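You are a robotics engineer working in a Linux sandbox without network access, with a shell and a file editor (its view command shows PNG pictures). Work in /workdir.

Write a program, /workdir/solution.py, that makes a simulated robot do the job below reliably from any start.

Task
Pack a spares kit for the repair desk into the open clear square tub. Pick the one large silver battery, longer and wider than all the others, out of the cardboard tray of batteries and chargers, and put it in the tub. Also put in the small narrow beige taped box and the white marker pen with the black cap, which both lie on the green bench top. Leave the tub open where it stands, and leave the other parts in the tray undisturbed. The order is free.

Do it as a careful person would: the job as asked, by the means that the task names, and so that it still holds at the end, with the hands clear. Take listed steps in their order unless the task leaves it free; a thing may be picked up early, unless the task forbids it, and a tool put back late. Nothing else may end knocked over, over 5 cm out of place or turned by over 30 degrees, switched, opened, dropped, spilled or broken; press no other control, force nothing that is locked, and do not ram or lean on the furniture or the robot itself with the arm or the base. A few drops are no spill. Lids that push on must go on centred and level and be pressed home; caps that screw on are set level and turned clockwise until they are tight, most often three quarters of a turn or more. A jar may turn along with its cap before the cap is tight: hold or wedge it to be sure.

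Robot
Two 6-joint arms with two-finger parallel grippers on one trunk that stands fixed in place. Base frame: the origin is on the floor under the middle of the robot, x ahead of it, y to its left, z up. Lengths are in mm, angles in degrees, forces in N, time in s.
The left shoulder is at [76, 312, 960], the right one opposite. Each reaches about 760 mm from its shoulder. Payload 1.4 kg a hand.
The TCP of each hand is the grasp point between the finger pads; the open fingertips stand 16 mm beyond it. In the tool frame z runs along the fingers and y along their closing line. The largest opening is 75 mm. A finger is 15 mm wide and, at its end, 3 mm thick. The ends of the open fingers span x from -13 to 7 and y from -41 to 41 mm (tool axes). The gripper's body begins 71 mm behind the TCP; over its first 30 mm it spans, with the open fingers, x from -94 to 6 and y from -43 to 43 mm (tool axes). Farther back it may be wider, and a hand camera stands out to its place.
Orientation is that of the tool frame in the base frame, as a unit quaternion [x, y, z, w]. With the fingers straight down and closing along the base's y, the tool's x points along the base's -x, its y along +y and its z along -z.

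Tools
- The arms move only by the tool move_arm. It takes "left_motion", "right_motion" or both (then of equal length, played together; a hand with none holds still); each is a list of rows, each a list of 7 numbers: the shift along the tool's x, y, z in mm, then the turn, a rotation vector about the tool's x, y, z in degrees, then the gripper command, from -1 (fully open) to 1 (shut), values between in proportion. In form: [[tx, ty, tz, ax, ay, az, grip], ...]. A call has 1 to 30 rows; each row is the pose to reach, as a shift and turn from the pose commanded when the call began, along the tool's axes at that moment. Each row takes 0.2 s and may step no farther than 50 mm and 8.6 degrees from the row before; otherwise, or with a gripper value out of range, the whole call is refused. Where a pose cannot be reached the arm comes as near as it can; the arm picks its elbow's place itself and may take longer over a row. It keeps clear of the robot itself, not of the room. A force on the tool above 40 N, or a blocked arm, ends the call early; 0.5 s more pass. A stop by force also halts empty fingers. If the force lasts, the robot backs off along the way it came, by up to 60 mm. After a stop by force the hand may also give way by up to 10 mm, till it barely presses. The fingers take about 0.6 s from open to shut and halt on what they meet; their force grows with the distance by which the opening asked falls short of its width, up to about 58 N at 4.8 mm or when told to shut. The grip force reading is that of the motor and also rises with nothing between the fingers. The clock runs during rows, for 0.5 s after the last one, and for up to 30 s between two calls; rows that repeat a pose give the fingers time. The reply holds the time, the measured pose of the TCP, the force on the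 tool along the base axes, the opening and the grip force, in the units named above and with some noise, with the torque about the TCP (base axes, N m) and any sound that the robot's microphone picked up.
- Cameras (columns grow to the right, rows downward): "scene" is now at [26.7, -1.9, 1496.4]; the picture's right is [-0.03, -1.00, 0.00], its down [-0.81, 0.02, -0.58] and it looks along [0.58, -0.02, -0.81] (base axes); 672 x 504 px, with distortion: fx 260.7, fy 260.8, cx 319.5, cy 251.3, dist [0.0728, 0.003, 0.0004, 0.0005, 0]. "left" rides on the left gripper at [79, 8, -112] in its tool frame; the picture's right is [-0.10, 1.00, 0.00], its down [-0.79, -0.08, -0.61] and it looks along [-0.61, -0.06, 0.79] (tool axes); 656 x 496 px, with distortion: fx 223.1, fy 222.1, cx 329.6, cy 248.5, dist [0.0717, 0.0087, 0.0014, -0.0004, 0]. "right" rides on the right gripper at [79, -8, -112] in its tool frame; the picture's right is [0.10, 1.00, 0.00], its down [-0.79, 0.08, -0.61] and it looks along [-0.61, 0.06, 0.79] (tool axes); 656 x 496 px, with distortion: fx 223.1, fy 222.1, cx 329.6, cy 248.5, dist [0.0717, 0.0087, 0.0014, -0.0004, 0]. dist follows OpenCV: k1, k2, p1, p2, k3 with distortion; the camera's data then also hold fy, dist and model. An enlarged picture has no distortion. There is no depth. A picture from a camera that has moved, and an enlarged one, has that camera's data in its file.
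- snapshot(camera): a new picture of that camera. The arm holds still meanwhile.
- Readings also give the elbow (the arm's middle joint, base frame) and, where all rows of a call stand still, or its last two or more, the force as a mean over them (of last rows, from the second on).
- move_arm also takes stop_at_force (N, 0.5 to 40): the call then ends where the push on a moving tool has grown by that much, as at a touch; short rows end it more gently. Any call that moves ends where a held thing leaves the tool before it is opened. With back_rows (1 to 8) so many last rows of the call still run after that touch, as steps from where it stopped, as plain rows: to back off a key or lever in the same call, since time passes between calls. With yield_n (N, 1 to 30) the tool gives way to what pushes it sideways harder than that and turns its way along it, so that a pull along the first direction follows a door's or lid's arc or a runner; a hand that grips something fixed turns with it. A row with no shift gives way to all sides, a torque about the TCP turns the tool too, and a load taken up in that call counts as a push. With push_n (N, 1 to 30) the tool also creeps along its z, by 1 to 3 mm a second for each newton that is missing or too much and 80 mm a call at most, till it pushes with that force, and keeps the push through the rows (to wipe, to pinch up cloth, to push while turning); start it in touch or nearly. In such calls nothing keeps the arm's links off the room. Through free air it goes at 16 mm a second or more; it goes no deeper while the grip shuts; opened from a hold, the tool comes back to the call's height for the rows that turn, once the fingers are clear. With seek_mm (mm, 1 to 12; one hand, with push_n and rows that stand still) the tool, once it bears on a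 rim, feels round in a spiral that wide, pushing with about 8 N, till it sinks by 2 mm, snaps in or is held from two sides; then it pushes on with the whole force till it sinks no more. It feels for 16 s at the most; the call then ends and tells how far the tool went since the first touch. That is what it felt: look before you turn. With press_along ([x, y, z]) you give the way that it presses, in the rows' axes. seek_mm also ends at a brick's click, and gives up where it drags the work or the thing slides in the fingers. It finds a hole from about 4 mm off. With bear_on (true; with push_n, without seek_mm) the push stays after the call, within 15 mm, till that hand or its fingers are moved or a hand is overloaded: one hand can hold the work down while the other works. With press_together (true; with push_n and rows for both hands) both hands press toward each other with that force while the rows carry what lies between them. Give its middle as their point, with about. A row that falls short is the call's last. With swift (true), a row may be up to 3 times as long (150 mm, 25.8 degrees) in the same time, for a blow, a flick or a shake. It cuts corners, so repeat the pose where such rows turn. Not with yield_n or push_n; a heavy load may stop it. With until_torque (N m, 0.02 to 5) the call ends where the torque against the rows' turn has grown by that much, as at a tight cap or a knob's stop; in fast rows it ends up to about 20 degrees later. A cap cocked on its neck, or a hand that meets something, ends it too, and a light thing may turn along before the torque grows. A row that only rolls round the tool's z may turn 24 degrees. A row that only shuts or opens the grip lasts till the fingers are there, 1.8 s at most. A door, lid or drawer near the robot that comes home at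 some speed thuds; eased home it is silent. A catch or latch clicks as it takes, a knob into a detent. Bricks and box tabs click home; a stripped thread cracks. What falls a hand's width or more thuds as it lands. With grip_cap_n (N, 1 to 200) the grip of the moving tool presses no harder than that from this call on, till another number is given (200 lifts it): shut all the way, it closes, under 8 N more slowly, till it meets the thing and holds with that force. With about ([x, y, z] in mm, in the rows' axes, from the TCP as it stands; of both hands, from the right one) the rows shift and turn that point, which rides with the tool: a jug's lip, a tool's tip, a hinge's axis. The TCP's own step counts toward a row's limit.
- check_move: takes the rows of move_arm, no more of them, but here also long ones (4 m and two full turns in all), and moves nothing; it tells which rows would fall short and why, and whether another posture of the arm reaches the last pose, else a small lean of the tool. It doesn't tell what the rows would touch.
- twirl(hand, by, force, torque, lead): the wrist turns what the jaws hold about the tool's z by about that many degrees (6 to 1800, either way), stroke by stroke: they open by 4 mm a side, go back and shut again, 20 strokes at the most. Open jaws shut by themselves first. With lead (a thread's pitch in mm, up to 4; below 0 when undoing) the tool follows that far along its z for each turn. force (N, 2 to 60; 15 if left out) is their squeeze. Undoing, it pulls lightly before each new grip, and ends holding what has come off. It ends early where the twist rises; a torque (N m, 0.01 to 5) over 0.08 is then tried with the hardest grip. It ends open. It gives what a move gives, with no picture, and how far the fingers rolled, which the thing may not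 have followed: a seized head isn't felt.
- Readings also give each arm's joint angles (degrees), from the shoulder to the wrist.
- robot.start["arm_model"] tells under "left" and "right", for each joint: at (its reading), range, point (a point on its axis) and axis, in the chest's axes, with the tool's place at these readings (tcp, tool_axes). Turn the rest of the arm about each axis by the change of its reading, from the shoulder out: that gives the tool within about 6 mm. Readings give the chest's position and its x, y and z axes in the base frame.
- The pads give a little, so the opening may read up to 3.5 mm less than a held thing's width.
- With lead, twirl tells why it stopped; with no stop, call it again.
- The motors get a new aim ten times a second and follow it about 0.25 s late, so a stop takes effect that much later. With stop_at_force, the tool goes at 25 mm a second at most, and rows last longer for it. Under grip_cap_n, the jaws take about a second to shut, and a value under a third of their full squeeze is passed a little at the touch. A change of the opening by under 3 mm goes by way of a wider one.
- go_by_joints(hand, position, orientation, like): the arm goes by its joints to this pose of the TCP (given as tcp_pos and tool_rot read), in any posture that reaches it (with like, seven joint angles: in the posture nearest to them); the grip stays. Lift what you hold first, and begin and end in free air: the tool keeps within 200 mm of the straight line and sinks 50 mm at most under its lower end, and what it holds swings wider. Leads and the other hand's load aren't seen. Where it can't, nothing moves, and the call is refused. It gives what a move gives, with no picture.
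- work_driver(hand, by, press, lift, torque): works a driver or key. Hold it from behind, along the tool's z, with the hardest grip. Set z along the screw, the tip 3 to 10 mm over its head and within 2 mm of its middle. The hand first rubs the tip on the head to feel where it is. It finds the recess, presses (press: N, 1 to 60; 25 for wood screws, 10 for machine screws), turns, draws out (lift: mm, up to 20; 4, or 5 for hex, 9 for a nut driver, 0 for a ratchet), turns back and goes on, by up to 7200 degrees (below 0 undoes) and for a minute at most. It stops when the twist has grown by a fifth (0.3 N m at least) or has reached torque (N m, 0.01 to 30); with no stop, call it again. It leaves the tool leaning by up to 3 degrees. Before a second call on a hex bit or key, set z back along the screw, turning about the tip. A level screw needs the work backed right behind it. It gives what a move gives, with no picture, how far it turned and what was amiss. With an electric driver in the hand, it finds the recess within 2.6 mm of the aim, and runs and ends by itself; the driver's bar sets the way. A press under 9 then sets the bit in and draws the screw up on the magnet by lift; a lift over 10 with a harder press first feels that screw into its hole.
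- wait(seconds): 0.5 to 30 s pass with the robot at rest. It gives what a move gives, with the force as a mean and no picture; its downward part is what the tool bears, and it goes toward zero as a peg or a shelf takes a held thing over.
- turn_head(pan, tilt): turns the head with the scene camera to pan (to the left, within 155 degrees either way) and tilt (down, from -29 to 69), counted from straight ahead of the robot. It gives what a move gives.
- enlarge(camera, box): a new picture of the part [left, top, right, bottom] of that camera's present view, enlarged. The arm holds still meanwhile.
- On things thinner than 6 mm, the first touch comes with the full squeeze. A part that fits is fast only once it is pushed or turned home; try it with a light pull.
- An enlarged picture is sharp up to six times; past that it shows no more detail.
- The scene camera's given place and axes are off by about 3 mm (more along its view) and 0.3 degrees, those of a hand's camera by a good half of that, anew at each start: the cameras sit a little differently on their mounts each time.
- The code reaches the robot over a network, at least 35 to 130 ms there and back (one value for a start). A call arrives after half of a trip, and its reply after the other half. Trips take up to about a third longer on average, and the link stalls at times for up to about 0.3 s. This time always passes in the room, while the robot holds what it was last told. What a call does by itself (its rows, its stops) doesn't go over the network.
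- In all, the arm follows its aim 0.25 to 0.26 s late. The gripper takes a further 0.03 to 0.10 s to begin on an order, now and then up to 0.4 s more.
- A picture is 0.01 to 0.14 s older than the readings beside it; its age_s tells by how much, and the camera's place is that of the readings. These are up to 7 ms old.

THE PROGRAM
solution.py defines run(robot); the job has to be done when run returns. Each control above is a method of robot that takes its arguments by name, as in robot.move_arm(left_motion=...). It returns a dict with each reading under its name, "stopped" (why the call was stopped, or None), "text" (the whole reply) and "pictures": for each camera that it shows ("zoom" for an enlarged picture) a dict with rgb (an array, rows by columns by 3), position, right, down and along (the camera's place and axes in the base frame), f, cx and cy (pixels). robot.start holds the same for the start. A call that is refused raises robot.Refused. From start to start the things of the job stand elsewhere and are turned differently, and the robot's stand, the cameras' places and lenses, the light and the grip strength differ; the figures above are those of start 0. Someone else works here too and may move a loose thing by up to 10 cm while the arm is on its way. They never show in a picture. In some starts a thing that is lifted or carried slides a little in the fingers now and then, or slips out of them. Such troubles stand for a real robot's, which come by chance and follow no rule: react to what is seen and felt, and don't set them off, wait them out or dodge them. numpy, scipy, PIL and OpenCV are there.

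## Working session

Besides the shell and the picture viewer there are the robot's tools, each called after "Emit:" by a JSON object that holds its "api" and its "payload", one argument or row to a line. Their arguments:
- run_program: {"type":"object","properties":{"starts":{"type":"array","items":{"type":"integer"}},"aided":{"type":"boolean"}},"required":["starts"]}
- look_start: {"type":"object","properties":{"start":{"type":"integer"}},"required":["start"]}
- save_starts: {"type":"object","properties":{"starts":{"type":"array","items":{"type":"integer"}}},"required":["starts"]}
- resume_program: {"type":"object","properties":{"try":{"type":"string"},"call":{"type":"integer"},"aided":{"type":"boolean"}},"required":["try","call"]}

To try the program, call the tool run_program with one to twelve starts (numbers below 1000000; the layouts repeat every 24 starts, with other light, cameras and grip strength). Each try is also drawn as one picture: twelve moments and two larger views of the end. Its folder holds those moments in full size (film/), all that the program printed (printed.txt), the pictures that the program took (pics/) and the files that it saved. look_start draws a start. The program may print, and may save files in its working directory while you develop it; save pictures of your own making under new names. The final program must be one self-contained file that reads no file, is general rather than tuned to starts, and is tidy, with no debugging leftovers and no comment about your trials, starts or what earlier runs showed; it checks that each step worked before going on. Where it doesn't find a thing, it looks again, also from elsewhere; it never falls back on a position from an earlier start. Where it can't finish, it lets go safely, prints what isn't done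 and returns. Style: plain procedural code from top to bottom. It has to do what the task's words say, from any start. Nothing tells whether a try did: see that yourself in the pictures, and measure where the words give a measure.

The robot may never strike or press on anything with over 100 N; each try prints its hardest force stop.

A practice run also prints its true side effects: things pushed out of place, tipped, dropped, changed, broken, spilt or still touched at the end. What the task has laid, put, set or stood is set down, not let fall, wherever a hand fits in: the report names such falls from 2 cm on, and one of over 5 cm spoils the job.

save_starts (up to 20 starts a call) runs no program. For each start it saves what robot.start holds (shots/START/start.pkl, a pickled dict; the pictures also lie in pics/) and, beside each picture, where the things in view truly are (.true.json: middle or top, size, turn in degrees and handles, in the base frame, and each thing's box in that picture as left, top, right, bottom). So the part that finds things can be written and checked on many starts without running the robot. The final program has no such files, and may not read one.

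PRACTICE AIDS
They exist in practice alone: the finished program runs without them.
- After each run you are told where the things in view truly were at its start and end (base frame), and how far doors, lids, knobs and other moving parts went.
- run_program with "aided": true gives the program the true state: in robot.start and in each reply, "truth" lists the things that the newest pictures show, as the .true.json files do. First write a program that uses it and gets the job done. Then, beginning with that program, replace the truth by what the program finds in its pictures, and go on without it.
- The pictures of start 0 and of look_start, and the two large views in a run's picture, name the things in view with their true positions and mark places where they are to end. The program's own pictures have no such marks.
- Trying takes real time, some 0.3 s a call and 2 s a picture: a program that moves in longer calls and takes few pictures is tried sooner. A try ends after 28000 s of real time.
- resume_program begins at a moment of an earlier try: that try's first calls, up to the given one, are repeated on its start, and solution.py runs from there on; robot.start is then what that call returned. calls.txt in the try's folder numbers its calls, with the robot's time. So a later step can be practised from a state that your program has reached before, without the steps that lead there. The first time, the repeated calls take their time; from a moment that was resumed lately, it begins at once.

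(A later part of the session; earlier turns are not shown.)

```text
truly, parts that move: ring-marked carton tongue turns from 18 (shut) to 108 (open) degrees: 100 at the start, 100 to 100 on the way, 100 at the end; dot-marked carton bottom plain-side flap turns from 0 (shut) to 120 (open) degrees: 89.9 at the start, 89.9 to 89.9 on the way, 89.9 at the end; ring-marked carton lid turns from 0 (shut) to 150 (open) degrees: 88 at the start, 88 to 88 on the way, 88 at the end; dot-marked carton bottom tongue turns from 18 (shut) to 108 (open) degrees: 108 at the start, 108 to 108 on the way, 108 at the end; dot-marked carton bottom lid turns from 0 (shut) to 150 (open) degrees: 90 at the start, 90 to 90 on the way, 90 at the end; ring-marked carton plain-side flap turns from 0 (shut) to 120 (open) degrees: 92 at the start, 92 to 92 on the way, 92 at the end; dot-marked carton bottom seam-side flap turns from 0 (shut) to 120 (open) degrees: 90 at the start, 90 to 90 on the way, 90 at the end; ring-marked carton seam-side flap turns from 0 (shut) to 120 (open) degrees: 92 at the start, 92 to 92 on the way, 92 at the end
The battery is in the tub.
The box is in the tub.
The pen is in the tub.

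start 15: the program ran to its end; ended at 297 s after 130 calls; force stops 0; side effects: none; picture: runs/013_start15/film.png
truly, at the start (base frame, mm): large battery middle [570.0, 356.0, 731.0], turned -92.0 degrees; clear kit tub middle [612.0, -20.0, 770.0], turned -167.0 degrees; narrow taped box middle [567.0, -199.0, 740.0], turned 103.0 degrees; marker pen middle [426.0, -8.0, 729.0], turned -149.0 degrees; kit leaflet middle [357.0, 478.0, 753.0], its own corners [[386.0, 520.0, 752.0], [333.0, 524.0, 752.0], [327.0, 436.0, 752.0], [381.0, 433.0, 753.0]], 100% lying open; folded leaflet middle [357.0, 469.0, 752.0], turned -178.0 degrees; folded leaflet middle [358.0, 467.0, 749.0], turned 179.0 degrees; fitting guide middle [387.0, 468.0, 756.0], its own corners [[441.0, 519.0, 734.0], [327.0, 517.0, 759.0], [329.0, 417.0, 764.0], [444.0, 419.0, 739.0]], 100% lying open; folded leaflet middle [358.0, 472.0, 740.0], turned 177.0 degrees; folded leaflet middle [357.0, 471.0, 738.0], turned 176.0 degrees; folded leaflet middle [358.0, 470.0, 732.0], turned 179.0 degrees; folded leaflet middle [358.0, 469.0, 728.0], turned 178.0 degrees; usb charger middle [440.0, 429.0, 758.0], turned -150.0 degrees; small battery middle [360.0, 336.0, 750.0], turned 140.0 degrees; small battery middle [371.0, 351.0, 743.0], turned 77.0 degrees; small battery middle [405.0, 340.0, 744.0], turned 0.0 degrees
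truly, at the end (base frame, mm): large battery middle [652.0, -10.0, 728.0], turned -78.0 degrees; clear kit tub middle [612.0, -20.0, 770.0], turned -167.0 degrees; narrow taped box middle [616.0, -31.0, 750.0], turned 20.0 degrees; marker pen middle [606.0, -38.0, 778.0], turned 156.0 degrees; fitting guide middle [387.0, 468.0, 755.0], its own corners [[442.0, 519.0, 735.0], [327.0, 516.0, 757.0], [330.0, 417.0, 764.0], [445.0, 419.0, 739.0]], 100% lying open; usb charger middle [441.0, 429.0, 758.0], turned -150.0 degrees; usb charger middle [442.0, 427.0, 749.0], turned -155.0 degrees; usb charger middle [430.0, 419.0, 737.0], turned -63.0 degrees; usb charger middle [454.0, 468.0, 742.0], turned -177.0 degrees; usb charger middle [461.0, 515.0, 729.0], turned -164.0 degrees; small battery middle [371.0, 351.0, 743.0], turned 77.0 degrees; small battery middle [360.0, 336.0, 750.0], turned 140.0 degrees; usb charger middle [474.0, 498.0, 740.0], turned -170.0 degrees; small battery middle [405.0, 340.0, 744.0], turned 1.0 degrees; small battery middle [367.0, 349.0, 735.0], turned 108.0 degrees; usb charger middle [442.0, 393.0, 743.0], turned -150.0 degrees
truly, parts that move: dot-marked carton bottom plain-side flap turns from 0 (shut) to 120 (open) degrees: 89.9 at the start, 89.9 to 89.9 on the way, 89.9 at the end; ring-marked carton tongue turns from 18 (shut) to 108 (open) degrees: 100 at the start, 100 to 100 on the way, 100 at the end; ring-marked carton seam-side flap turns from 0 (shut) to 120 (open) degrees: 92 at the start, 92 to 92 on the way, 92 at the end; dot-marked carton bottom tongue turns from 18 (shut) to 108 (open) degrees: 108 at the start, 108 to 108 on the way, 108 at the end; ring-marked carton lid turns from 0 (shut) to 150 (open)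 degrees: 88 at the start, 88 to 88 on the way, 88 at the end; dot-marked carton bottom lid turns from 0 (shut) to 150 (open) degrees: 90 at the start, 90 to 90 on the way, 90 at the end; dot-marked carton bottom seam-side flap turns from 0 (shut) to 120 (open) degrees: 90 at the start, 90 to 90 on the way, 90 at the end; ring-marked carton plain-side flap turns from 0 (shut) to 120 (open) degrees: 92 at the start, 92 to 92 on the way, 92 at the end
The battery is in the tub.
The box is in the tub.
The pen is in the tub.

start 18: the program ran to its end; ended at 311 s after 130 calls; force stops 0; side effects: none; picture: runs/013_start18/film.png
truly, at the start (base frame, mm): large battery middle [570.0, 406.0, 731.0], turned -92.0 degrees; clear kit tub middle [608.0, 41.0, 770.0], turned 101.0 degrees; narrow taped box middle [389.0, -160.0, 740.0], turned 35.0 degrees; marker pen middle [379.0, 14.0, 729.0], turned -134.0 degrees; kit leaflet middle [357.0, 528.0, 753.0], its own corners [[386.0, 570.0, 752.0], [333.0, 574.0, 752.0], [327.0, 486.0, 752.0], [381.0, 483.0, 753.0]], 100% lying open; folded leaflet middle [357.0, 519.0, 752.0], turned -178.0 degrees; folded leaflet middle [358.0, 517.0, 749.0], turned 179.0 degrees; folded leaflet middle [357.0, 522.0, 743.0], turned -177.0 degrees; fitting guide middle [387.0, 518.0, 756.0], its own corners [[441.0, 569.0, 734.0], [327.0, 567.0, 759.0], [329.0, 467.0, 764.0], [444.0, 469.0, 739.0]], 100% lying open; folded leaflet middle [358.0, 522.0, 740.0], turned 177.0 degrees; folded leaflet middle [358.0, 520.0, 732.0], turned 179.0 degrees; folded leaflet middle [358.0, 519.0, 728.0], turned 178.0 degrees; small battery middle [360.0, 386.0, 750.0], turned 140.0 degrees; small battery middle [371.0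, 401.0, 743.0], turned 77.0 degrees; small battery middle [405.0, 390.0, 744.0], turned 0.0 degrees; small battery middle [367.0, 399.0, 735.0], turned 108.0 degrees
truly, at the end (base frame, mm): large battery middle [629.0, 43.0, 728.0], turned -78.0 degrees; clear kit tub middle [608.0, 41.0, 770.0], turned 101.0 degrees; narrow taped box middle [609.0, 39.0, 752.0], turned 16.0 degrees; marker pen middle [622.0, 7.0, 770.0], turned -150.0 degrees; fitting guide middle [387.0, 518.0, 755.0], its own corners [[442.0, 569.0, 735.0], [327.0, 566.0, 757.0], [330.0, 467.0, 764.0], [444.0, 469.0, 739.0]], 100% lying open; usb charger middle [440.0, 479.0, 758.0], turned -150.0 degrees; small battery middle [359.0, 386.0, 750.0], turned 140.0 degrees; small battery middle [371.0, 401.0, 743.0], turned 77.0 degrees; small battery middle [405.0, 390.0, 744.0], turned 1.0 degrees; usb charger middle [430.0, 469.0, 737.0], turned -63.0 degrees; usb charger middle [442.0, 477.0, 749.0], turned -155.0 degrees; small battery middle [367.0, 399.0, 735.0], turned 108.0 degrees; small battery middle [368.0, 379.0, 728.0], turned -162.0 degrees; usb charger middle [454.0, 518.0, 742.0], turned -177.0 degrees; usb charger middle [442.0, 443.0, 743.0], turned -150.0 degrees; small battery middle [371.0, 338.0, 753.0], turned 88.0 degrees
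truly, parts that move: dot-marked carton bottom plain-side flap turns from 0 (shut) to 120 (open) degrees: 89.9 at the start, 89.9 to 89.9 on the way, 89.9 at the end; ring-marked carton tongue turns from 18 (shut) to 108 (open) degrees: 100 at the start, 100 to 100 on the way, 100 at the end; dot-marked carton bottom tongue turns from 18 (shut) to 108 (open) degrees: 108 at the start, 108 to 108 on the way, 108 at the end; ring-marked carton seam-side flap turns from 0 (shut) to 120 (open) degrees: 92 at the start, 92 to 92 on the way, 92 at the end; ring-marked carton lid turns from 0 (shut) to 150 (open) degrees: 88 at the start, 88 to 88 on the way, 88 at the end; dot-marked carton bottom lid turns from 0 (shut) to 150 (open) degrees: 90 at the start, 90 to 90 on the way, 90 at the end; ring-marked carton plain-side flap turns from 0 (shut) to 120 (open) degrees: 92 at the start, 92 to 92 on the way, 92 at the end; dot-marked carton bottom seam-side flap turns from 0 (shut) to 120 (open) degrees: 90 at the start, 90 to 90 on the way, 90 at the end
The battery is in the tub.
The box is in the tub.
The pen is in the tub.

start 19: the program ran to its end; ended at 656 s after 207 calls; force stops 0; side effects: none; picture: runs/013_start19/film.png
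truly, at the start (base frame, mm): large battery middle [570.0, 405.0, 731.0], turned -92.0 degrees; clear kit tub middle [619.0, 44.0, 770.0], turned -87.0 degrees; narrow taped box middle [368.0, -86.0, 740.0], turned 133.0 degrees; marker pen middle [372.0, 97.0, 729.0], turned -163.0 degrees; kit leaflet middle [357.0, 528.0, 753.0], its own corners [[387.0, 570.0, 752.0], [333.0, 574.0, 752.0], [327.0, 486.0, 752.0], [381.0, 482.0, 753.0]], 100% lying open; folded leaflet middle [357.0, 519.0, 752.0], turned -178.0 degrees; folded leaflet middle [358.0, 517.0, 749.0], turned 179.0 degrees; folded leaflet middle [358.0, 522.0, 743.0], turned -177.0 degrees; folded leaflet middle [359.0, 522.0, 740.0], turned 177.0 degrees; folded leaflet middle [357.0, 521.0, 738.0], turned 176.0 degrees; fitting guide middle [387.0, 518.0, 756.0], its own corners [[441.0, 568.0, 734.0], [328.0, 567.0, 759.0], [330.0, 467.0, 764.0], [445.0, 469.0, 739.0]], 100% lying open; folded leaflet middle [358.0, 523.0, 734.0], turned -180.0 degrees; folded leaflet middle [359.0, 520.0, 732.0], turned 179.0 degrees; folded leaflet middle [357.0, 521.0, 729.0], turned -178.0 degrees; folded leaflet middle [358.0, 519.0, 728.0], turned 178.0 degrees; folded leaflet middle [357.0, 518.0, 726.0], turned 180.0 degrees
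truly, at the end (base frame, mm): large battery middle [654.0, 48.0, 728.0], turned -86.0 degrees; clear kit tub middle [619.0, 44.0, 770.0], turned -87.0 degrees; narrow taped box middle [620.0, 47.0, 750.0], turned -179.0 degrees; marker pen middle [615.0, 46.0, 779.0], turned 135.0 degrees; kit leaflet middle [359.0, 530.0, 753.0], its own corners [[388.0, 572.0, 751.0], [334.0, 575.0, 752.0], [330.0, 487.0, 753.0], [383.0, 484.0, 753.0]], 100% lying open; folded leaflet middle [358.0, 517.0, 749.0], turned 179.0 degrees; fitting guide middle [387.0, 518.0, 755.0], its own corners [[442.0, 568.0, 735.0], [327.0, 566.0, 756.0], [330.0, 466.0, 764.0], [445.0, 469.0, 739.0]], 100% lying open; folded leaflet middle [359.0, 520.0, 732.0], turned 179.0 degrees; folded leaflet middle [358.0, 519.0, 728.0], turned 178.0 degrees; usb charger middle [441.0, 479.0, 758.0], turned -150.0 degrees; small battery middle [360.0, 386.0, 750.0], turned 140.0 degrees; small battery middle [371.0, 400.0, 743.0], turned 77.0 degrees; usb charger middle [430.0, 469.0, 737.0], turned -63.0 degrees; usb charger middle [442.0, 477.0, 749.0], turned -155.0 degrees; small battery middle [405.0, 390.0, 744.0], turned 1.0 degrees; small battery middle [367.0, 399.0, 735.0], turned 108.0 degrees
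truly, parts that move: dot-marked carton bottom plain-side flap turns from 0 (shut) to 120 (open) degrees: 89.9 at the start, 89.9 to 89.9 on the way, 89.9 at the end; ring-marked carton tongue turns from 18 (shut) to 108 (open) degrees: 100 at the start, 100 to 100 on the way, 100 at the end; dot-marked carton bottom tongue turns from 18 (shut) to 108 (open) degrees: 108 at the start, 108 to 108 on the way, 108 at the end; ring-marked carton seam-side flap turns from 0 (shut) to 120 (open) degrees: 92 at the start, 92 to 92 on the way, 92 at the end; ring-marked carton lid turns from 0 (shut) to 150 (open) degrees: 88 at the start, 88 to 88 on the way, 88 at the end; dot-marked carton bottom lid turns from 0 (shut) to 150 (open) degrees: 90 at the start, 90 to 90 on the way, 90 at the end; dot-marked carton bottom seam-side flap turns from 0 (shut) to 120 (open) degrees: 90 at the start, 90 to 90 on the way, 90 at the end; ring-marked carton plain-side flap turns from 0 (shut) to 120 (open) degrees: 92 at the start, 92 to 92 on the way, 92 at the end
Fetching the pen: the hand's camera does not show the pen where it was.
Fetching the pen: the hand's camera does not show the pen where it was.
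Fetching the pen: the hand's camera does not show the pen where it was.
Fetching the pen: the hand's camera does not show the pen where it was.
The battery is in the tub.
The box is in the tub.
Not done: the pen is not in the tub.

start 40: the program ran to its end; ended at 305 s after 129 calls; force stops 0; side effects: none; picture: runs/013_start40/film.png
truly, at the start (base frame, mm): large battery middle [620.0, 355.0, 731.0], turned -92.0 degrees; clear kit tub middle [672.0, -14.0, 770.0], turned -21.0 degrees; narrow taped box middle [571.0, -280.0, 740.0], turned 7.0 degrees; marker pen middle [487.0, 29.0, 729.0], turned -34.0 degrees; kit leaflet middle [407.0, 478.0, 753.0], its own corners [[437.0, 520.0, 752.0], [383.0, 524.0, 752.0], [377.0, 436.0, 752.0], [431.0, 432.0, 753.0]], 100% lying open; folded leaflet middle [407.0, 469.0, 752.0], turned -178.0 degrees; folded leaflet middle [408.0, 467.0, 749.0], turned 179.0 degrees; folded leaflet middle [407.0, 471.0, 743.0], turned -177.0 degrees; folded leaflet middle [408.0, 472.0, 740.0], turned 177.0 degrees; folded leaflet middle [407.0, 471.0, 738.0], turned 176.0 degrees; fitting guide middle [437.0, 468.0, 756.0], its own corners [[491.0, 518.0, 734.0], [378.0, 517.0, 759.0], [380.0, 417.0, 764.0], [495.0, 419.0, 739.0]], 100% lying open; folded leaflet middle [409.0, 470.0, 732.0], turned 179.0 degrees; folded leaflet middle [407.0, 471.0, 729.0], turned -178.0 degrees; folded leaflet middle [408.0, 469.0, 728.0], turned 178.0 degrees; folded leaflet middle [407.0, 468.0, 726.0], turned 180.0 degrees; small battery middle [410.0, 336.0, 750.0], turned 140.0 degrees
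truly, at the end (base frame, mm): large battery middle [692.0, -14.0, 728.0], turned -25.0 degrees; clear kit tub middle [672.0, -14.0, 770.0], turned -21.0 degrees; narrow taped box middle [687.0, -25.0, 753.0], turned 57.0 degrees; marker pen middle [672.0, 0.0, 783.0], turned -20.0 degrees; fitting guide middle [437.0, 468.0, 755.0], its own corners [[492.0, 518.0, 735.0], [377.0, 516.0, 756.0], [380.0, 416.0, 764.0], [495.0, 419.0, 739.0]], 100% lying open; usb charger middle [491.0, 429.0, 758.0], turned -150.0 degrees; small battery middle [410.0, 336.0, 750.0], turned 140.0 degrees; small battery middle [421.0, 350.0, 743.0], turned 77.0 degrees; usb charger middle [480.0, 419.0, 737.0], turned -63.0 degrees; usb charger middle [492.0, 427.0, 749.0], turned -155.0 degrees; usb charger middle [504.0, 468.0, 742.0], turned -177.0 degrees; small battery middle [417.0, 349.0, 735.0], turned 108.0 degrees; small battery middle [455.0, 340.0, 744.0], turned 1.0 degrees; usb charger middle [511.0, 515.0, 729.0], turned -164.0 degrees; small battery middle [419.0, 329.0, 728.0], turned -162.0 degrees; usb charger middle [524.0, 497.0, 740.0], turned -169.0 degrees
truly, parts that move: ring-marked carton tongue turns from 18 (shut) to 108 (open) degrees: 100 at the start, 100 to 100 on the way, 100 at the end; ring-marked carton seam-side flap turns from 0 (shut) to 120 (open) degrees: 92 at the start, 92 to 92 on the way, 92 at the end; dot-marked carton bottom plain-side flap turns from 0 (shut) to 120 (open) degrees: 89.9 at the start, 89.9 to 89.9 on the way, 89.9 at the end; ring-marked carton lid turns from 0 (shut) to 150 (open) degrees: 88 at the start, 88 to 88 on the way, 88 at the end; dot-marked carton bottom tongue turns from 18 (shut) to 108 (open) degrees: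 108 at the start, 108 to 108 on the way, 108 at the end; ring-marked carton plain-side flap turns from 0 (shut) to 120 (open) degrees: 92 at the start, 92 to 92 on the way, 92 at the end; dot-marked carton bottom lid turns from 0 (shut) to 150 (open) degrees: 90 at the start, 90 to 90 on the way, 90 at the end; dot-marked carton bottom seam-side flap turns from 0 (shut) to 120 (open) degrees: 90 at the start, 90 to 90 on the way, 90 at the end
The battery is in the tub.
The box is in the tub.
The pen is in the tub.

start 41: the program ran to its end; ended at 298 s after 129 calls; force stops 0; side effects: none; picture: runs/013_start41/film.png
truly, at the start (base frame, mm): large battery middle [620.0, 356.0, 731.0], turned -92.0 degrees; clear kit tub middle [686.0, -16.0, 770.0], turned -102.0 degrees; narrow taped box middle [522.0, -159.0, 740.0], turned 72.0 degrees; marker pen middle [460.0, 44.0, 729.0], turned 157.0 degrees; kit leaflet middle [407.0, 478.0, 753.0], its own corners [[436.0, 520.0, 752.0], [383.0, 524.0, 752.0], [377.0, 436.0, 752.0], [431.0, 433.0, 753.0]], 100% lying open; folded leaflet middle [407.0, 469.0, 752.0], turned -178.0 degrees; folded leaflet middle [408.0, 467.0, 749.0], turned 179.0 degrees; folded leaflet middle [408.0, 472.0, 740.0], turned 177.0 degrees; fitting guide middle [437.0, 468.0, 756.0], its own corners [[491.0, 519.0, 734.0], [377.0, 517.0, 759.0], [379.0, 417.0, 764.0], [494.0, 419.0, 739.0]], 100% lying open; folded leaflet middle [408.0, 470.0, 732.0], turned 179.0 degrees; folded leaflet middle [408.0, 469.0, 728.0], turned 178.0 degrees; small battery middle [410.0, 336.0, 750.0], turned 140.0 degrees; small battery middle [421.0, 351.0, 743.0], turned 77.0 degrees; small battery middle [455.0,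 340.0, 744.0], turned 0.0 degrees; small battery middle [417.0, 349.0, 735.0], turned 108.0 degrees; usb charger middle [490.0, 429.0, 758.0], turned -150.0 degrees
truly, at the end (base frame, mm): large battery middle [697.0, -3.0, 728.0], turned -18.0 degrees; clear kit tub middle [682.0, -14.0, 770.0], turned -104.0 degrees; narrow taped box middle [690.0, -2.0, 753.0], turned -5.0 degrees; marker pen middle [678.0, -38.0, 765.0], turned 173.0 degrees; fitting guide middle [437.0, 468.0, 755.0], its own corners [[491.0, 519.0, 735.0], [377.0, 516.0, 757.0], [380.0, 417.0, 764.0], [494.0, 419.0, 739.0]], 100% lying open; usb charger middle [490.0, 429.0, 758.0], turned -150.0 degrees; small battery middle [409.0, 336.0, 750.0], turned 140.0 degrees; small battery middle [421.0, 351.0, 743.0], turned 77.0 degrees; usb charger middle [480.0, 419.0, 737.0], turned -63.0 degrees; usb charger middle [492.0, 427.0, 749.0], turned -155.0 degrees; usb charger middle [504.0, 468.0, 742.0], turned -178.0 degrees; small battery middle [455.0, 340.0, 744.0], turned 1.0 degrees; small battery middle [417.0, 349.0, 735.0], turned 108.0 degrees; usb charger middle [511.0, 515.0, 729.0], turned -164.0 degrees; usb charger middle [524.0, 498.0, 740.0], turned -170.0 degrees; usb charger middle [492.0, 393.0, 743.0], turned -150.0 degrees
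truly, parts that move: ring-marked carton tongue turns from 18 (shut) to 108 (open) degrees: 100 at the start, 100 to 100 on the way, 100 at the end; dot-marked carton bottom plain-side flap turns from 0 (shut) to 120 (open) degrees: 89.9 at the start, 89.9 to 89.9 on the way, 89.9 at the end; dot-marked carton bottom tongue turns from 18 (shut) to 108 (open) degrees: 108 at the start, 108 to 108 on the way, 108 at the end; ring-marked carton lid turns from 0 (shut) to 150 (open) degrees: 88 at the start, 88 to 88 on the way, 88 at the end; dot-marked carton bottom lid turns from 0 (shut) to 150 (open) degrees: 90 at the start, 90 to 90 on the way, 90 at the end; dot-marked carton bottom seam-side flap turns from 0 (shut) to 120 (open) degrees: 90 at the start, 90 to 90 on the way, 90 at the end; dot-marked carton side turns from 0 (shut) to 84 (open) degrees: 84 at the start, 84 to 84 on the way, 84 at the end; ring-marked carton seam-side flap turns from 0 (shut) to 120 (open) degrees: 92 at the start, 92 to 92 on the way, 92 at the end
The battery is in the tub.
The box is in the tub.
The pen is in the tub.
```

```bash
cd /workdir; python3 rel.py $(ls runs | grep 013_)
```

```text
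013_start10 
  battery left 1 -16 b.86/1 b.86/0 b.85/0 miss[-1,0,1] w28.9 h.76 h.77 t.78/0 h.78 t.68/0 miss[3,-3,4] DROP 730/3>728/0 
  box right -1 -13 b.87/2 b.86/0 b.85/0 miss[-4,0,-4] w48.3 h.63 h.79 t.67/2 h.68 t.60/1 miss[1,-1,0] DROP 754/3>751/12 
  pen right 1 12 p.87/1 p.83/1 p.83/1 miss[-4,-3,1] w15.6 h.71 h.69 t.53/2 h.62 t.46/2 miss[-2,-1,-2] DROP 784/19>781/12
013_start11 
  battery left -1 -26 b.89/1 b.87/0 b.90/0 miss[-2,0,2] w28.9 h.82 h.75 t.72/1 h.80 t.73/0 miss[-1,1,2] DROP 733/18>728/0 
  box right 1 -16 b.83/0 b.83/0 b.82/0 miss[-4,-1,-3] w48.3 h.62 h.66 t.73/0 h.63 t.72/0 miss[-1,-1,1] 
  pen right 1 10 p.89/0 p.84/0 p.81/0 miss[-2,-2,2] w15.8 h.60 h.67 t.53/0 h.67(7mm,2d) t.55/0 miss[0,-1,5] DROP 782/15>782/0
013_start12 
  battery left -1 -25 b.91/2 b.87/1 b.91/0 miss[-1,1,1] w28.6 h.83 h.78 t.85/5 h.85 t.75/2 miss[-1,0,-1] DROP 733/12>728/0 
  box right -1 -12 b.81/3 b.84/0 b.84/0 miss[-2,0,-2] w48.6 h.65(8mm,15d) h.73(9mm,13d) t.65/2 h.56 t.66/1 miss[0,-1,3] DROP 755/5>752/11 
  pen right 1 12 p.88/0 p.85/2 p.82/0 miss[-3,-2,-2] w15.7 h.59 h.73 t.58/2 h.69 t.56/1 miss[2,2,2] DROP 782/3>781/19
013_start13 
  battery left -1 -21 b.89/1 b.89/1 b.88/1 miss[0,1,3] w28.8 h.86 h.80 t.75/1 h.91 t.83/2 miss[-1,1,-1] DROP 734/16>728/0 
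  box right -1 -20 b.87/0 b.87/0 b.86/0 miss[-3,0,-2] w47.6 h.79 h.76 t.76/0 h.65 t.78/1 miss[-3,-1,-1] 
  pen right -1 16 p.86/1 p.80/0 p.76/0 miss[-2,-1,3] w15.6 h.67 h.69 t.73/0 h.51 t.58/0 miss[2,0,6] DROP 782/3>779/13
013_start14 
  battery left 1 -17 b.85/1 b.87/0 b.85/0 miss[-2,0,1] w29.3 h.70 h.75 t.78/1 h.58 t.73/1 miss[2,1,3] DROP 731/5>728/0 
  box right -1 -10 b.88/1 b.86/0 b.87/0 miss[-4,-1,-4] w48.3 h.65 h.71 t.73/0 h.39 t.64/0 miss[0,0,1] DROP 754/6>753/0 
  pen right 1 20 p.91/0 p.83/1 p.76/2 miss[2,0,-2] w15.6 h.70 h.73(8mm,1d) t.54/0 h.74 t.52/1 miss[-1,-1,-1] DROP 783/6>782/0
013_start15 
  battery left -1 -22 b.90/0 b.87/1 b.90/0 miss[-1,1,3] w28.8 h.83 h.83 t.79/1 h.89 t.69/1 miss[-1,2,1] DROP 735/22>728/0 
  box right -1 -19 b.85/7 b.86/2 b.87/3 miss[0,0,7] w49.0 h.85 h.53 t.79/1 h.56 t.74/3 miss[-5,-1,-8] DROP 755/16>750/8 
  pen left 1 10 p.88/1 p.83/0 p.79/0 miss[-2,2,3] w15.7 h.54(5mm,1d) h.66 t.69/0 h.69 t.59/0 miss[0,0,6] DROP 780/8>779/16
013_start18 
  battery left -1 -28 b.91/0 b.88/0 b.90/0 miss[-1,0,3] w28.5 h.80 h.77 t.81/1 h.88 t.79/0 miss[2,-2,1] DROP 731/10>728/0 
  box right -1 -16 b.88/1 b.86/0 b.86/0 miss[-4,-1,-3] w48.3 h.80 h.75 t.63/0 h.53 t.59/0 miss[3,3,8] DROP 756/17>752/11 
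  pen right 1 11 p.86/1 p.85/0 p.84/0 miss[0,0,0] w15.8 h.78 h.44(9mm,10d) t.60/1 h.68(10mm,4d) t.54/1 miss[0,0,7] DROP 783/57>770/38
013_start19 
  battery left -1 -26 b.89/2 b.86/0 b.89/0 miss[0,0,3] w29.0 h.80 h.84 t.58/3 h.89 t.55/2 miss[0,0,-1] DROP 734/17>728/0 
  box left 1 -17 b.87/1 b.86/0 b.87/0 miss[-4,2,-4] w48.4 h.85 h.82 t.64/1 h.74 t.51/1 miss[-2,2,-1] DROP 752/9>750/8 
  pen left 1 11 p.90/0 p.84/1 p.77/2 miss[-4,4,5] w15.7 h.51(6mm,1d) h.71 t.51/1 h.69 t.41/0 miss[0,-1,4] DROP 782/5>781/40 
  pen right -1 9 p.39/-1 <he hand's camera does not show the pen where it was.> 
  pen right -1 9 p.34/-1 <he hand's camera does not show the pen where it was.> 
  pen right -1 9 p.36/-1 <he hand's camera does not show the pen where it was.> 
  pen right -1 9 p.35/-1 <he hand's camera does not show the pen where it was.> <Not done: the pen is not in the tub.>
013_start40 
  battery left -1 -2 b.91/1 b.92/0 b.91/0 miss[-3,0,-2] w28.9 h.87 h.80 t.73/0 h.82 t.58/1 miss[0,-1,2] DROP 763/50>728/0 
  box right -1 -0 b.81/2 b.77/0 b.79/0 miss[-3,0,-2] w48.6 h.66 h.66 t.51/0 h.44 t.44/4 miss[-2,0,0] DROP 761/21>753/0 
  pen left -1 19 p.86/1 p.84/2 p.83/0 miss[-2,0,2] w15.9 h.88 h.74 t.63/0 h.74 t.61/0 miss[-2,0,-3] DROP 786/48>784/51
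013_start41 
  battery left -1 13 b.91/2 b.90/0 b.90/0 miss[1,1,1] w28.8 h.86 h.72 t.61/0 h.77 t.46/1 TUB[-3,3,0,-2,0] miss[-2,-1,-2] DROP 779/49>728/0 
  box right -1 -4 b.89/1 b.87/1 b.85/0 miss[-3,1,-3] w48.6 h.63 h.88 t.58/1 h.61 t.61/2 miss[1,2,5] DROP 758/18>753/0 
  pen left 1 11 p.84/1 p.86/0 p.85/0 miss[-1,0,-2] w15.8 h.80 h.73 t.66/0 h.69 t.75/1 miss[2,-1,4] DROP 779/68>765/59
013_start6 
  battery left -1 -28 b.90/2 b.87/0 b.88/0 miss[-1,0,0] w28.6 h.81 h.80 t.56/5 h.80 t.51/0 miss[-1,1,-2] DROP 730/1>728/0 
  box left 1 -20 b.84/2 b.84/0 b.85/0 miss[-1,2,-4] w48.3 h.75 h.78 t.45/1 h.81 t.46/0 miss[-1,0,2] 
  pen left 1 14 p.90/1 p.84/1 p.80/0 miss[-2,3,0] w15.5 h.61 h.80 t.55/2 h.79 t.54/2 miss[0,1,4] DROP 782/2>782/0
013_start9 
  battery left -1 -29 b.92/4 b.89/1 b.90/0 miss[-1,1,-1] w28.8 h.83 h.81 t.78/7 h.85 t.79/1 miss[-3,2,-3] 
  box right -1 -20 b.80/2 b.80/0 b.82/346 <Fetching the box: the box has moved.> 
  box right -1 -20 b.84/0 b.85/0 b.85/0 miss[-3,0,-2] w47.9 h.77 h.65 t.79/1 h.61 t.72/0 miss[-2,-1,1] DROP 753/7>753/0 
  pen left -1 7 p.86/3 p.84/3 p.84/0 miss[-5,3,2] w15.8 h.79 h.60 t.77/1 h.55 t.76/2 miss[1,0,0] DROP 783/16>782/36
```

```bash
cd /workdir && wc -l src/*.py && cat build.sh && cat src/a_head.py
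```

```text
  196 src/a_head.py
  326 src/b_see.py
  172 src/c_plan.py
  379 src/d_act.py
   58 src/e_debug.py
   26 src/x_exp.py
 1157 total
cd /workdir; cat src/a_head.py src/b_see.py src/c_plan.py src/d_act.py > lib.py; if [ "$1" = final ]; then cp lib.py solution.py; else cat lib.py src/e_debug.py > solution.py; fi; python3 -c "import solution"
"""Packs the large battery, the taped box and the marker pen into the clear tub.

Lengths are in mm and angles in degrees. A pose is (position, matrix whose columns are the axes).
The scene camera finds the things, the hand cameras correct the arms' errors close up, and a
search over grips and tilts finds a way of setting each thing down that the arm can reach.
"""
import cv2
import numpy as np
from scipy import ndimage
from scipy.optimize import least_squares
from scipy.spatial.transform import Rotation

BENCH_Z = 720.0
TRAY_FLOOR_Z = 724.0
TUB_FLOOR_Z = 726.0
HEAP_TOP_Z = 762.0
TRAVEL_Z = 842.0
UP = np.array([0.0, 0.0, 1.0])
FINGERS_DOWN = np.diag([-1.0, 1.0, -1.0])
NO_LOAD = np.zeros((0, 3))

# Half sizes. A thing's x axis is its long one: toward the battery's lead and the pen's cap.
HALF = {
    "battery": np.array([31.2, 14.5, 4.5]),
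    "box": np.array([42.5, 25.0, 20.0]),
    "pen": np.array([67.5, 9.0, 9.0]),
    "tub": np.array([88.0, 81.0, 50.0]),
    "tray": np.array([235.0, 212.0, 36.0]),
    "bin": np.array([80.0, 99.0, 38.0]),
}
KIT = ("battery", "box", "pen")
FINGER_ROOM = {"battery": 16.0, "box": 24.0, "pen": 22.0}
RELEASE_ROOM = 8.0
GRIP_DEPTH = 26.0
GRIP_FORCE = 35.0
WORST_PLAN = 160.0
TRIES = 5
GOOD_MATCH = {"battery": 0.7, "box": 0.55, "pen": 0.52, "tub": 0.28, "tray": 0.55, "bin": 0.5}
PERCH_HEIGHT = {"battery": 18.0, "box": 12.0, "pen": 45.0}
HEADINGS = {
    "battery": np.arange(0, 360, 5.0),
    "box": np.arange(0, 180, 4.0),
    "pen": np.arange(0, 360, 4.0),
    "tub": np.arange(0, 180, 3.0),
    "tray": np.arange(-12, 12.1, 1.0),
    "bin": np.arange(-20, 20.1, 2.0),
}

# The middles of the tray and of the green bench top, and the head's pan, tilt and half width of view.
WORK_AREAS = {"left": (550.0, 370.0), "right": (570.0, -90.0)}
STANDS_ON = {"tray": "left", "bin": "left", "tub": "right"}
HEAD_LOOKS = ((8, 57, 305), (-10, 48, 380), (28, 66, 340))

SIDE = {"left": 1, "right": -1}
JOINT_LOW = np.array([-140.0, -80.0, 14.0, -84.0, 8.0, -113.0])
JOINT_HIGH = np.array([165.0, 112.0, 170.0, 85.0, 172.0, 113.0])
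JOINT_LAG = np.array([0.25, 0.85, 0.5, 0.3, 0.4, 0.35])
BEARING_DOWN = np.array([0.0, 1.0, 0.5, 0.0, 0.0, 0.0])
STRETCH_LIMIT = 508.5

# Mixes of log red, green and blue in which the edges of the things stand out.
WARM, RED, BLUE, DARK, YELLOW, COOL, PALE = range(7)
CHANNELS = np.array([[1, -1, 0], [1, 0, 0], [0, 0, 1], [0, -1, 0], [1, 0, -1], [-1, 0, 1]], np.float32)


# ---------------------------------------------------------------- geometry

def turn(vector):
    return Rotation.from_rotvec(vector, degrees=True).as_matrix()


def turn_vector(matrix):
    return Rotation.from_matrix(matrix).as_rotvec(degrees=True)


def euler(order, angles):
    return Rotation.from_euler(order, angles, degrees=True).as_matrix()


def unit(v):
    return v / (np.linalg.norm(v, axis=-1, keepdims=True) + 1e-9)


def heading(pose):
    return np.degrees(np.arctan2(pose[1][1, 0], pose[1][0, 0]))


def to_world(pose, points):
    """Points given in the frame of one pose, or of a whole batch of poses, in the base frame."""
    return points @ np.swapaxes(pose[1], -1, -2) + pose[0][..., None, :]


def to_local(pose, points):
    return (points - pose[0]) @ pose[1]


def chain(a, b):
    return a[0] + (a[1] @ b[0][..., None])[..., 0], a[1] @ b[1]


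def inverse(pose):
    back = np.swapaxes(pose[1], -1, -2)
    return -(back @ pose[0][..., None])[..., 0], back


def nudged(pose, change):
    """The pose shifted by change[:3] and turned about its own origin by change[3:]."""
    return pose[0] + change[..., :3], turn(change[..., 3:]) @ pose[1]


def lifted(pose, height):
    return pose[0] + np.multiply.outer(height, UP), pose[1]


def polyline(corners, step):
    corners = np.array(corners, float)
    parts = [np.linspace(a, b, max(1, int(np.ceil(np.linalg.norm(b - a) / step))), endpoint=False)
             for a, b in zip(corners, corners[1:])]
    return np.vstack(parts + [corners[-1:]])


def box_corners(half):
    return np.array([[x, y, z] for x in (-1, 1) for y in (-1, 1) for z in (-1, 1)]) * half


def search(cost, start, spread, count, rounds):
    """Cross-entropy search. cost rates a batch of vectors; returns the least cost and its vector."""
    random = np.random.default_rng(0)
    mean = best = np.array(start, float)
    covariance = np.diag(np.square(spread, dtype=float))
    for _ in range(rounds):
        root = np.linalg.cholesky(covariance + 1e-9 * np.eye(len(mean)))
        tries = mean + random.standard_normal((count, len(mean))) @ root.T
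        tries[0] = best
        costs = cost(tries)
        elite = tries[np.argsort(costs)[:count // 7]]
        covariance = 0.3 * covariance + 0.7 * (elite - mean).T @ (elite - mean) / len(elite)
        mean, best = elite.mean(0), elite[0]
    return costs.min(), best


# ---------------------------------------------------------------- arm kinematics

def arm_base(hand):
    return np.array([60.0, 300.0 * SIDE[hand], 960.0])


def joints_for(hand, pose):
    """The six joint angles for tool poses, and the distance from the shoulder to the wrist."""
    x, z = pose[1][..., 0], pose[1][..., 2]
    wrist = pose[0] - 44.0 * x - 166.35 * z - arm_base(hand)
    swing = np.arctan2(wrist[..., 1], wrist[..., 0])
    out = np.stack([np.cos(swing), np.sin(swing), 0 * swing], -1)
    pitch = np.arctan2((z * out).sum(-1), z[..., 2]) % (2 * np.pi)
    ahead = np.hypot(wrist[..., 0], wrist[..., 1]) - 20.0 - 74.0 * np.sin(pitch)
    above = wrist[..., 2] - 74.0 * np.cos(pitch)
    stretch = np.hypot(ahead, above)
    bend = np.arccos(np.clip((stretch ** 2 - 264.0 ** 2 - 252.25 ** 2) / (2 * 264.0 * 252.25), -1, 1))
    shoulder = np.arctan2(ahead, above) - np.arctan2(252.25 * np.sin(bend), 264.0 + 252.25 * np.cos(bend))
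    elbow = bend + np.radians(13.76)
    sideways = np.arcsin(np.clip((z * np.cross(UP, out)).sum(-1), -1, 1))
    unrolled = out * np.cos(pitch)[..., None] - UP * np.sin(pitch)[..., None]
    roll = np.arctan2((np.cross(unrolled, x) * z).sum(-1), (unrolled * x).sum(-1))
    side = SIDE[hand]
    angles = [-side * swing, shoulder, elbow, pitch - shoulder - elbow, np.pi / 2 + side * sideways, -side * roll]
    return np.degrees(np.stack(angles, -1)), stretch


def pose_for(hand, joints):
    swing, shoulder, elbow, wrist, sideways, roll = np.radians(joints)
    side = SIDE[hand]
    out = np.array([np.cos(swing), -side * np.sin(swing), 0.0])
    pitch = shoulder + elbow + wrist
    slopes = np.array([shoulder, shoulder + elbow - np.radians(13.76), pitch, pitch + np.pi / 2])
    upper, fore, link, unrolled = np.outer(np.sin(slopes), out) + np.outer(np.cos(slopes), UP)
    z = link * np.sin(sideways) - side * np.cross(UP, out) * np.cos(sideways)
    x = turn(-side * np.degrees(roll) * z) @ unrolled
    position = arm_base(hand) + 20.0 * out + 264.0 * upper + 252.25 * fore + 74.0 * link + 44.0 * x + 166.35 * z
    return position, np.stack([x, np.cross(z, x), z], 1)


def overreach(hand, pose):
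    """Zero for tool poses that the arm takes with some room to spare, else how far off they are."""
    joints, stretch = joints_for(hand, pose)
    beyond = np.maximum(np.maximum(JOINT_LOW - joints, joints - JOINT_HIGH), 0).sum(-1)
    return np.maximum(stretch - STRETCH_LIMIT, 0) + beyond


def within_reach(hand, pose):
    """The pose drawn back toward the shoulder, where the arm is too short for it."""
    for _ in range(2):
        excess = np.maximum(joints_for(hand, pose)[1] - STRETCH_LIMIT - 2, 0)
        pose = pose[0] - excess[..., None] * unit((pose[0] - arm_base(hand)) * [1, 1, 0]), pose[1]
    return pose
```

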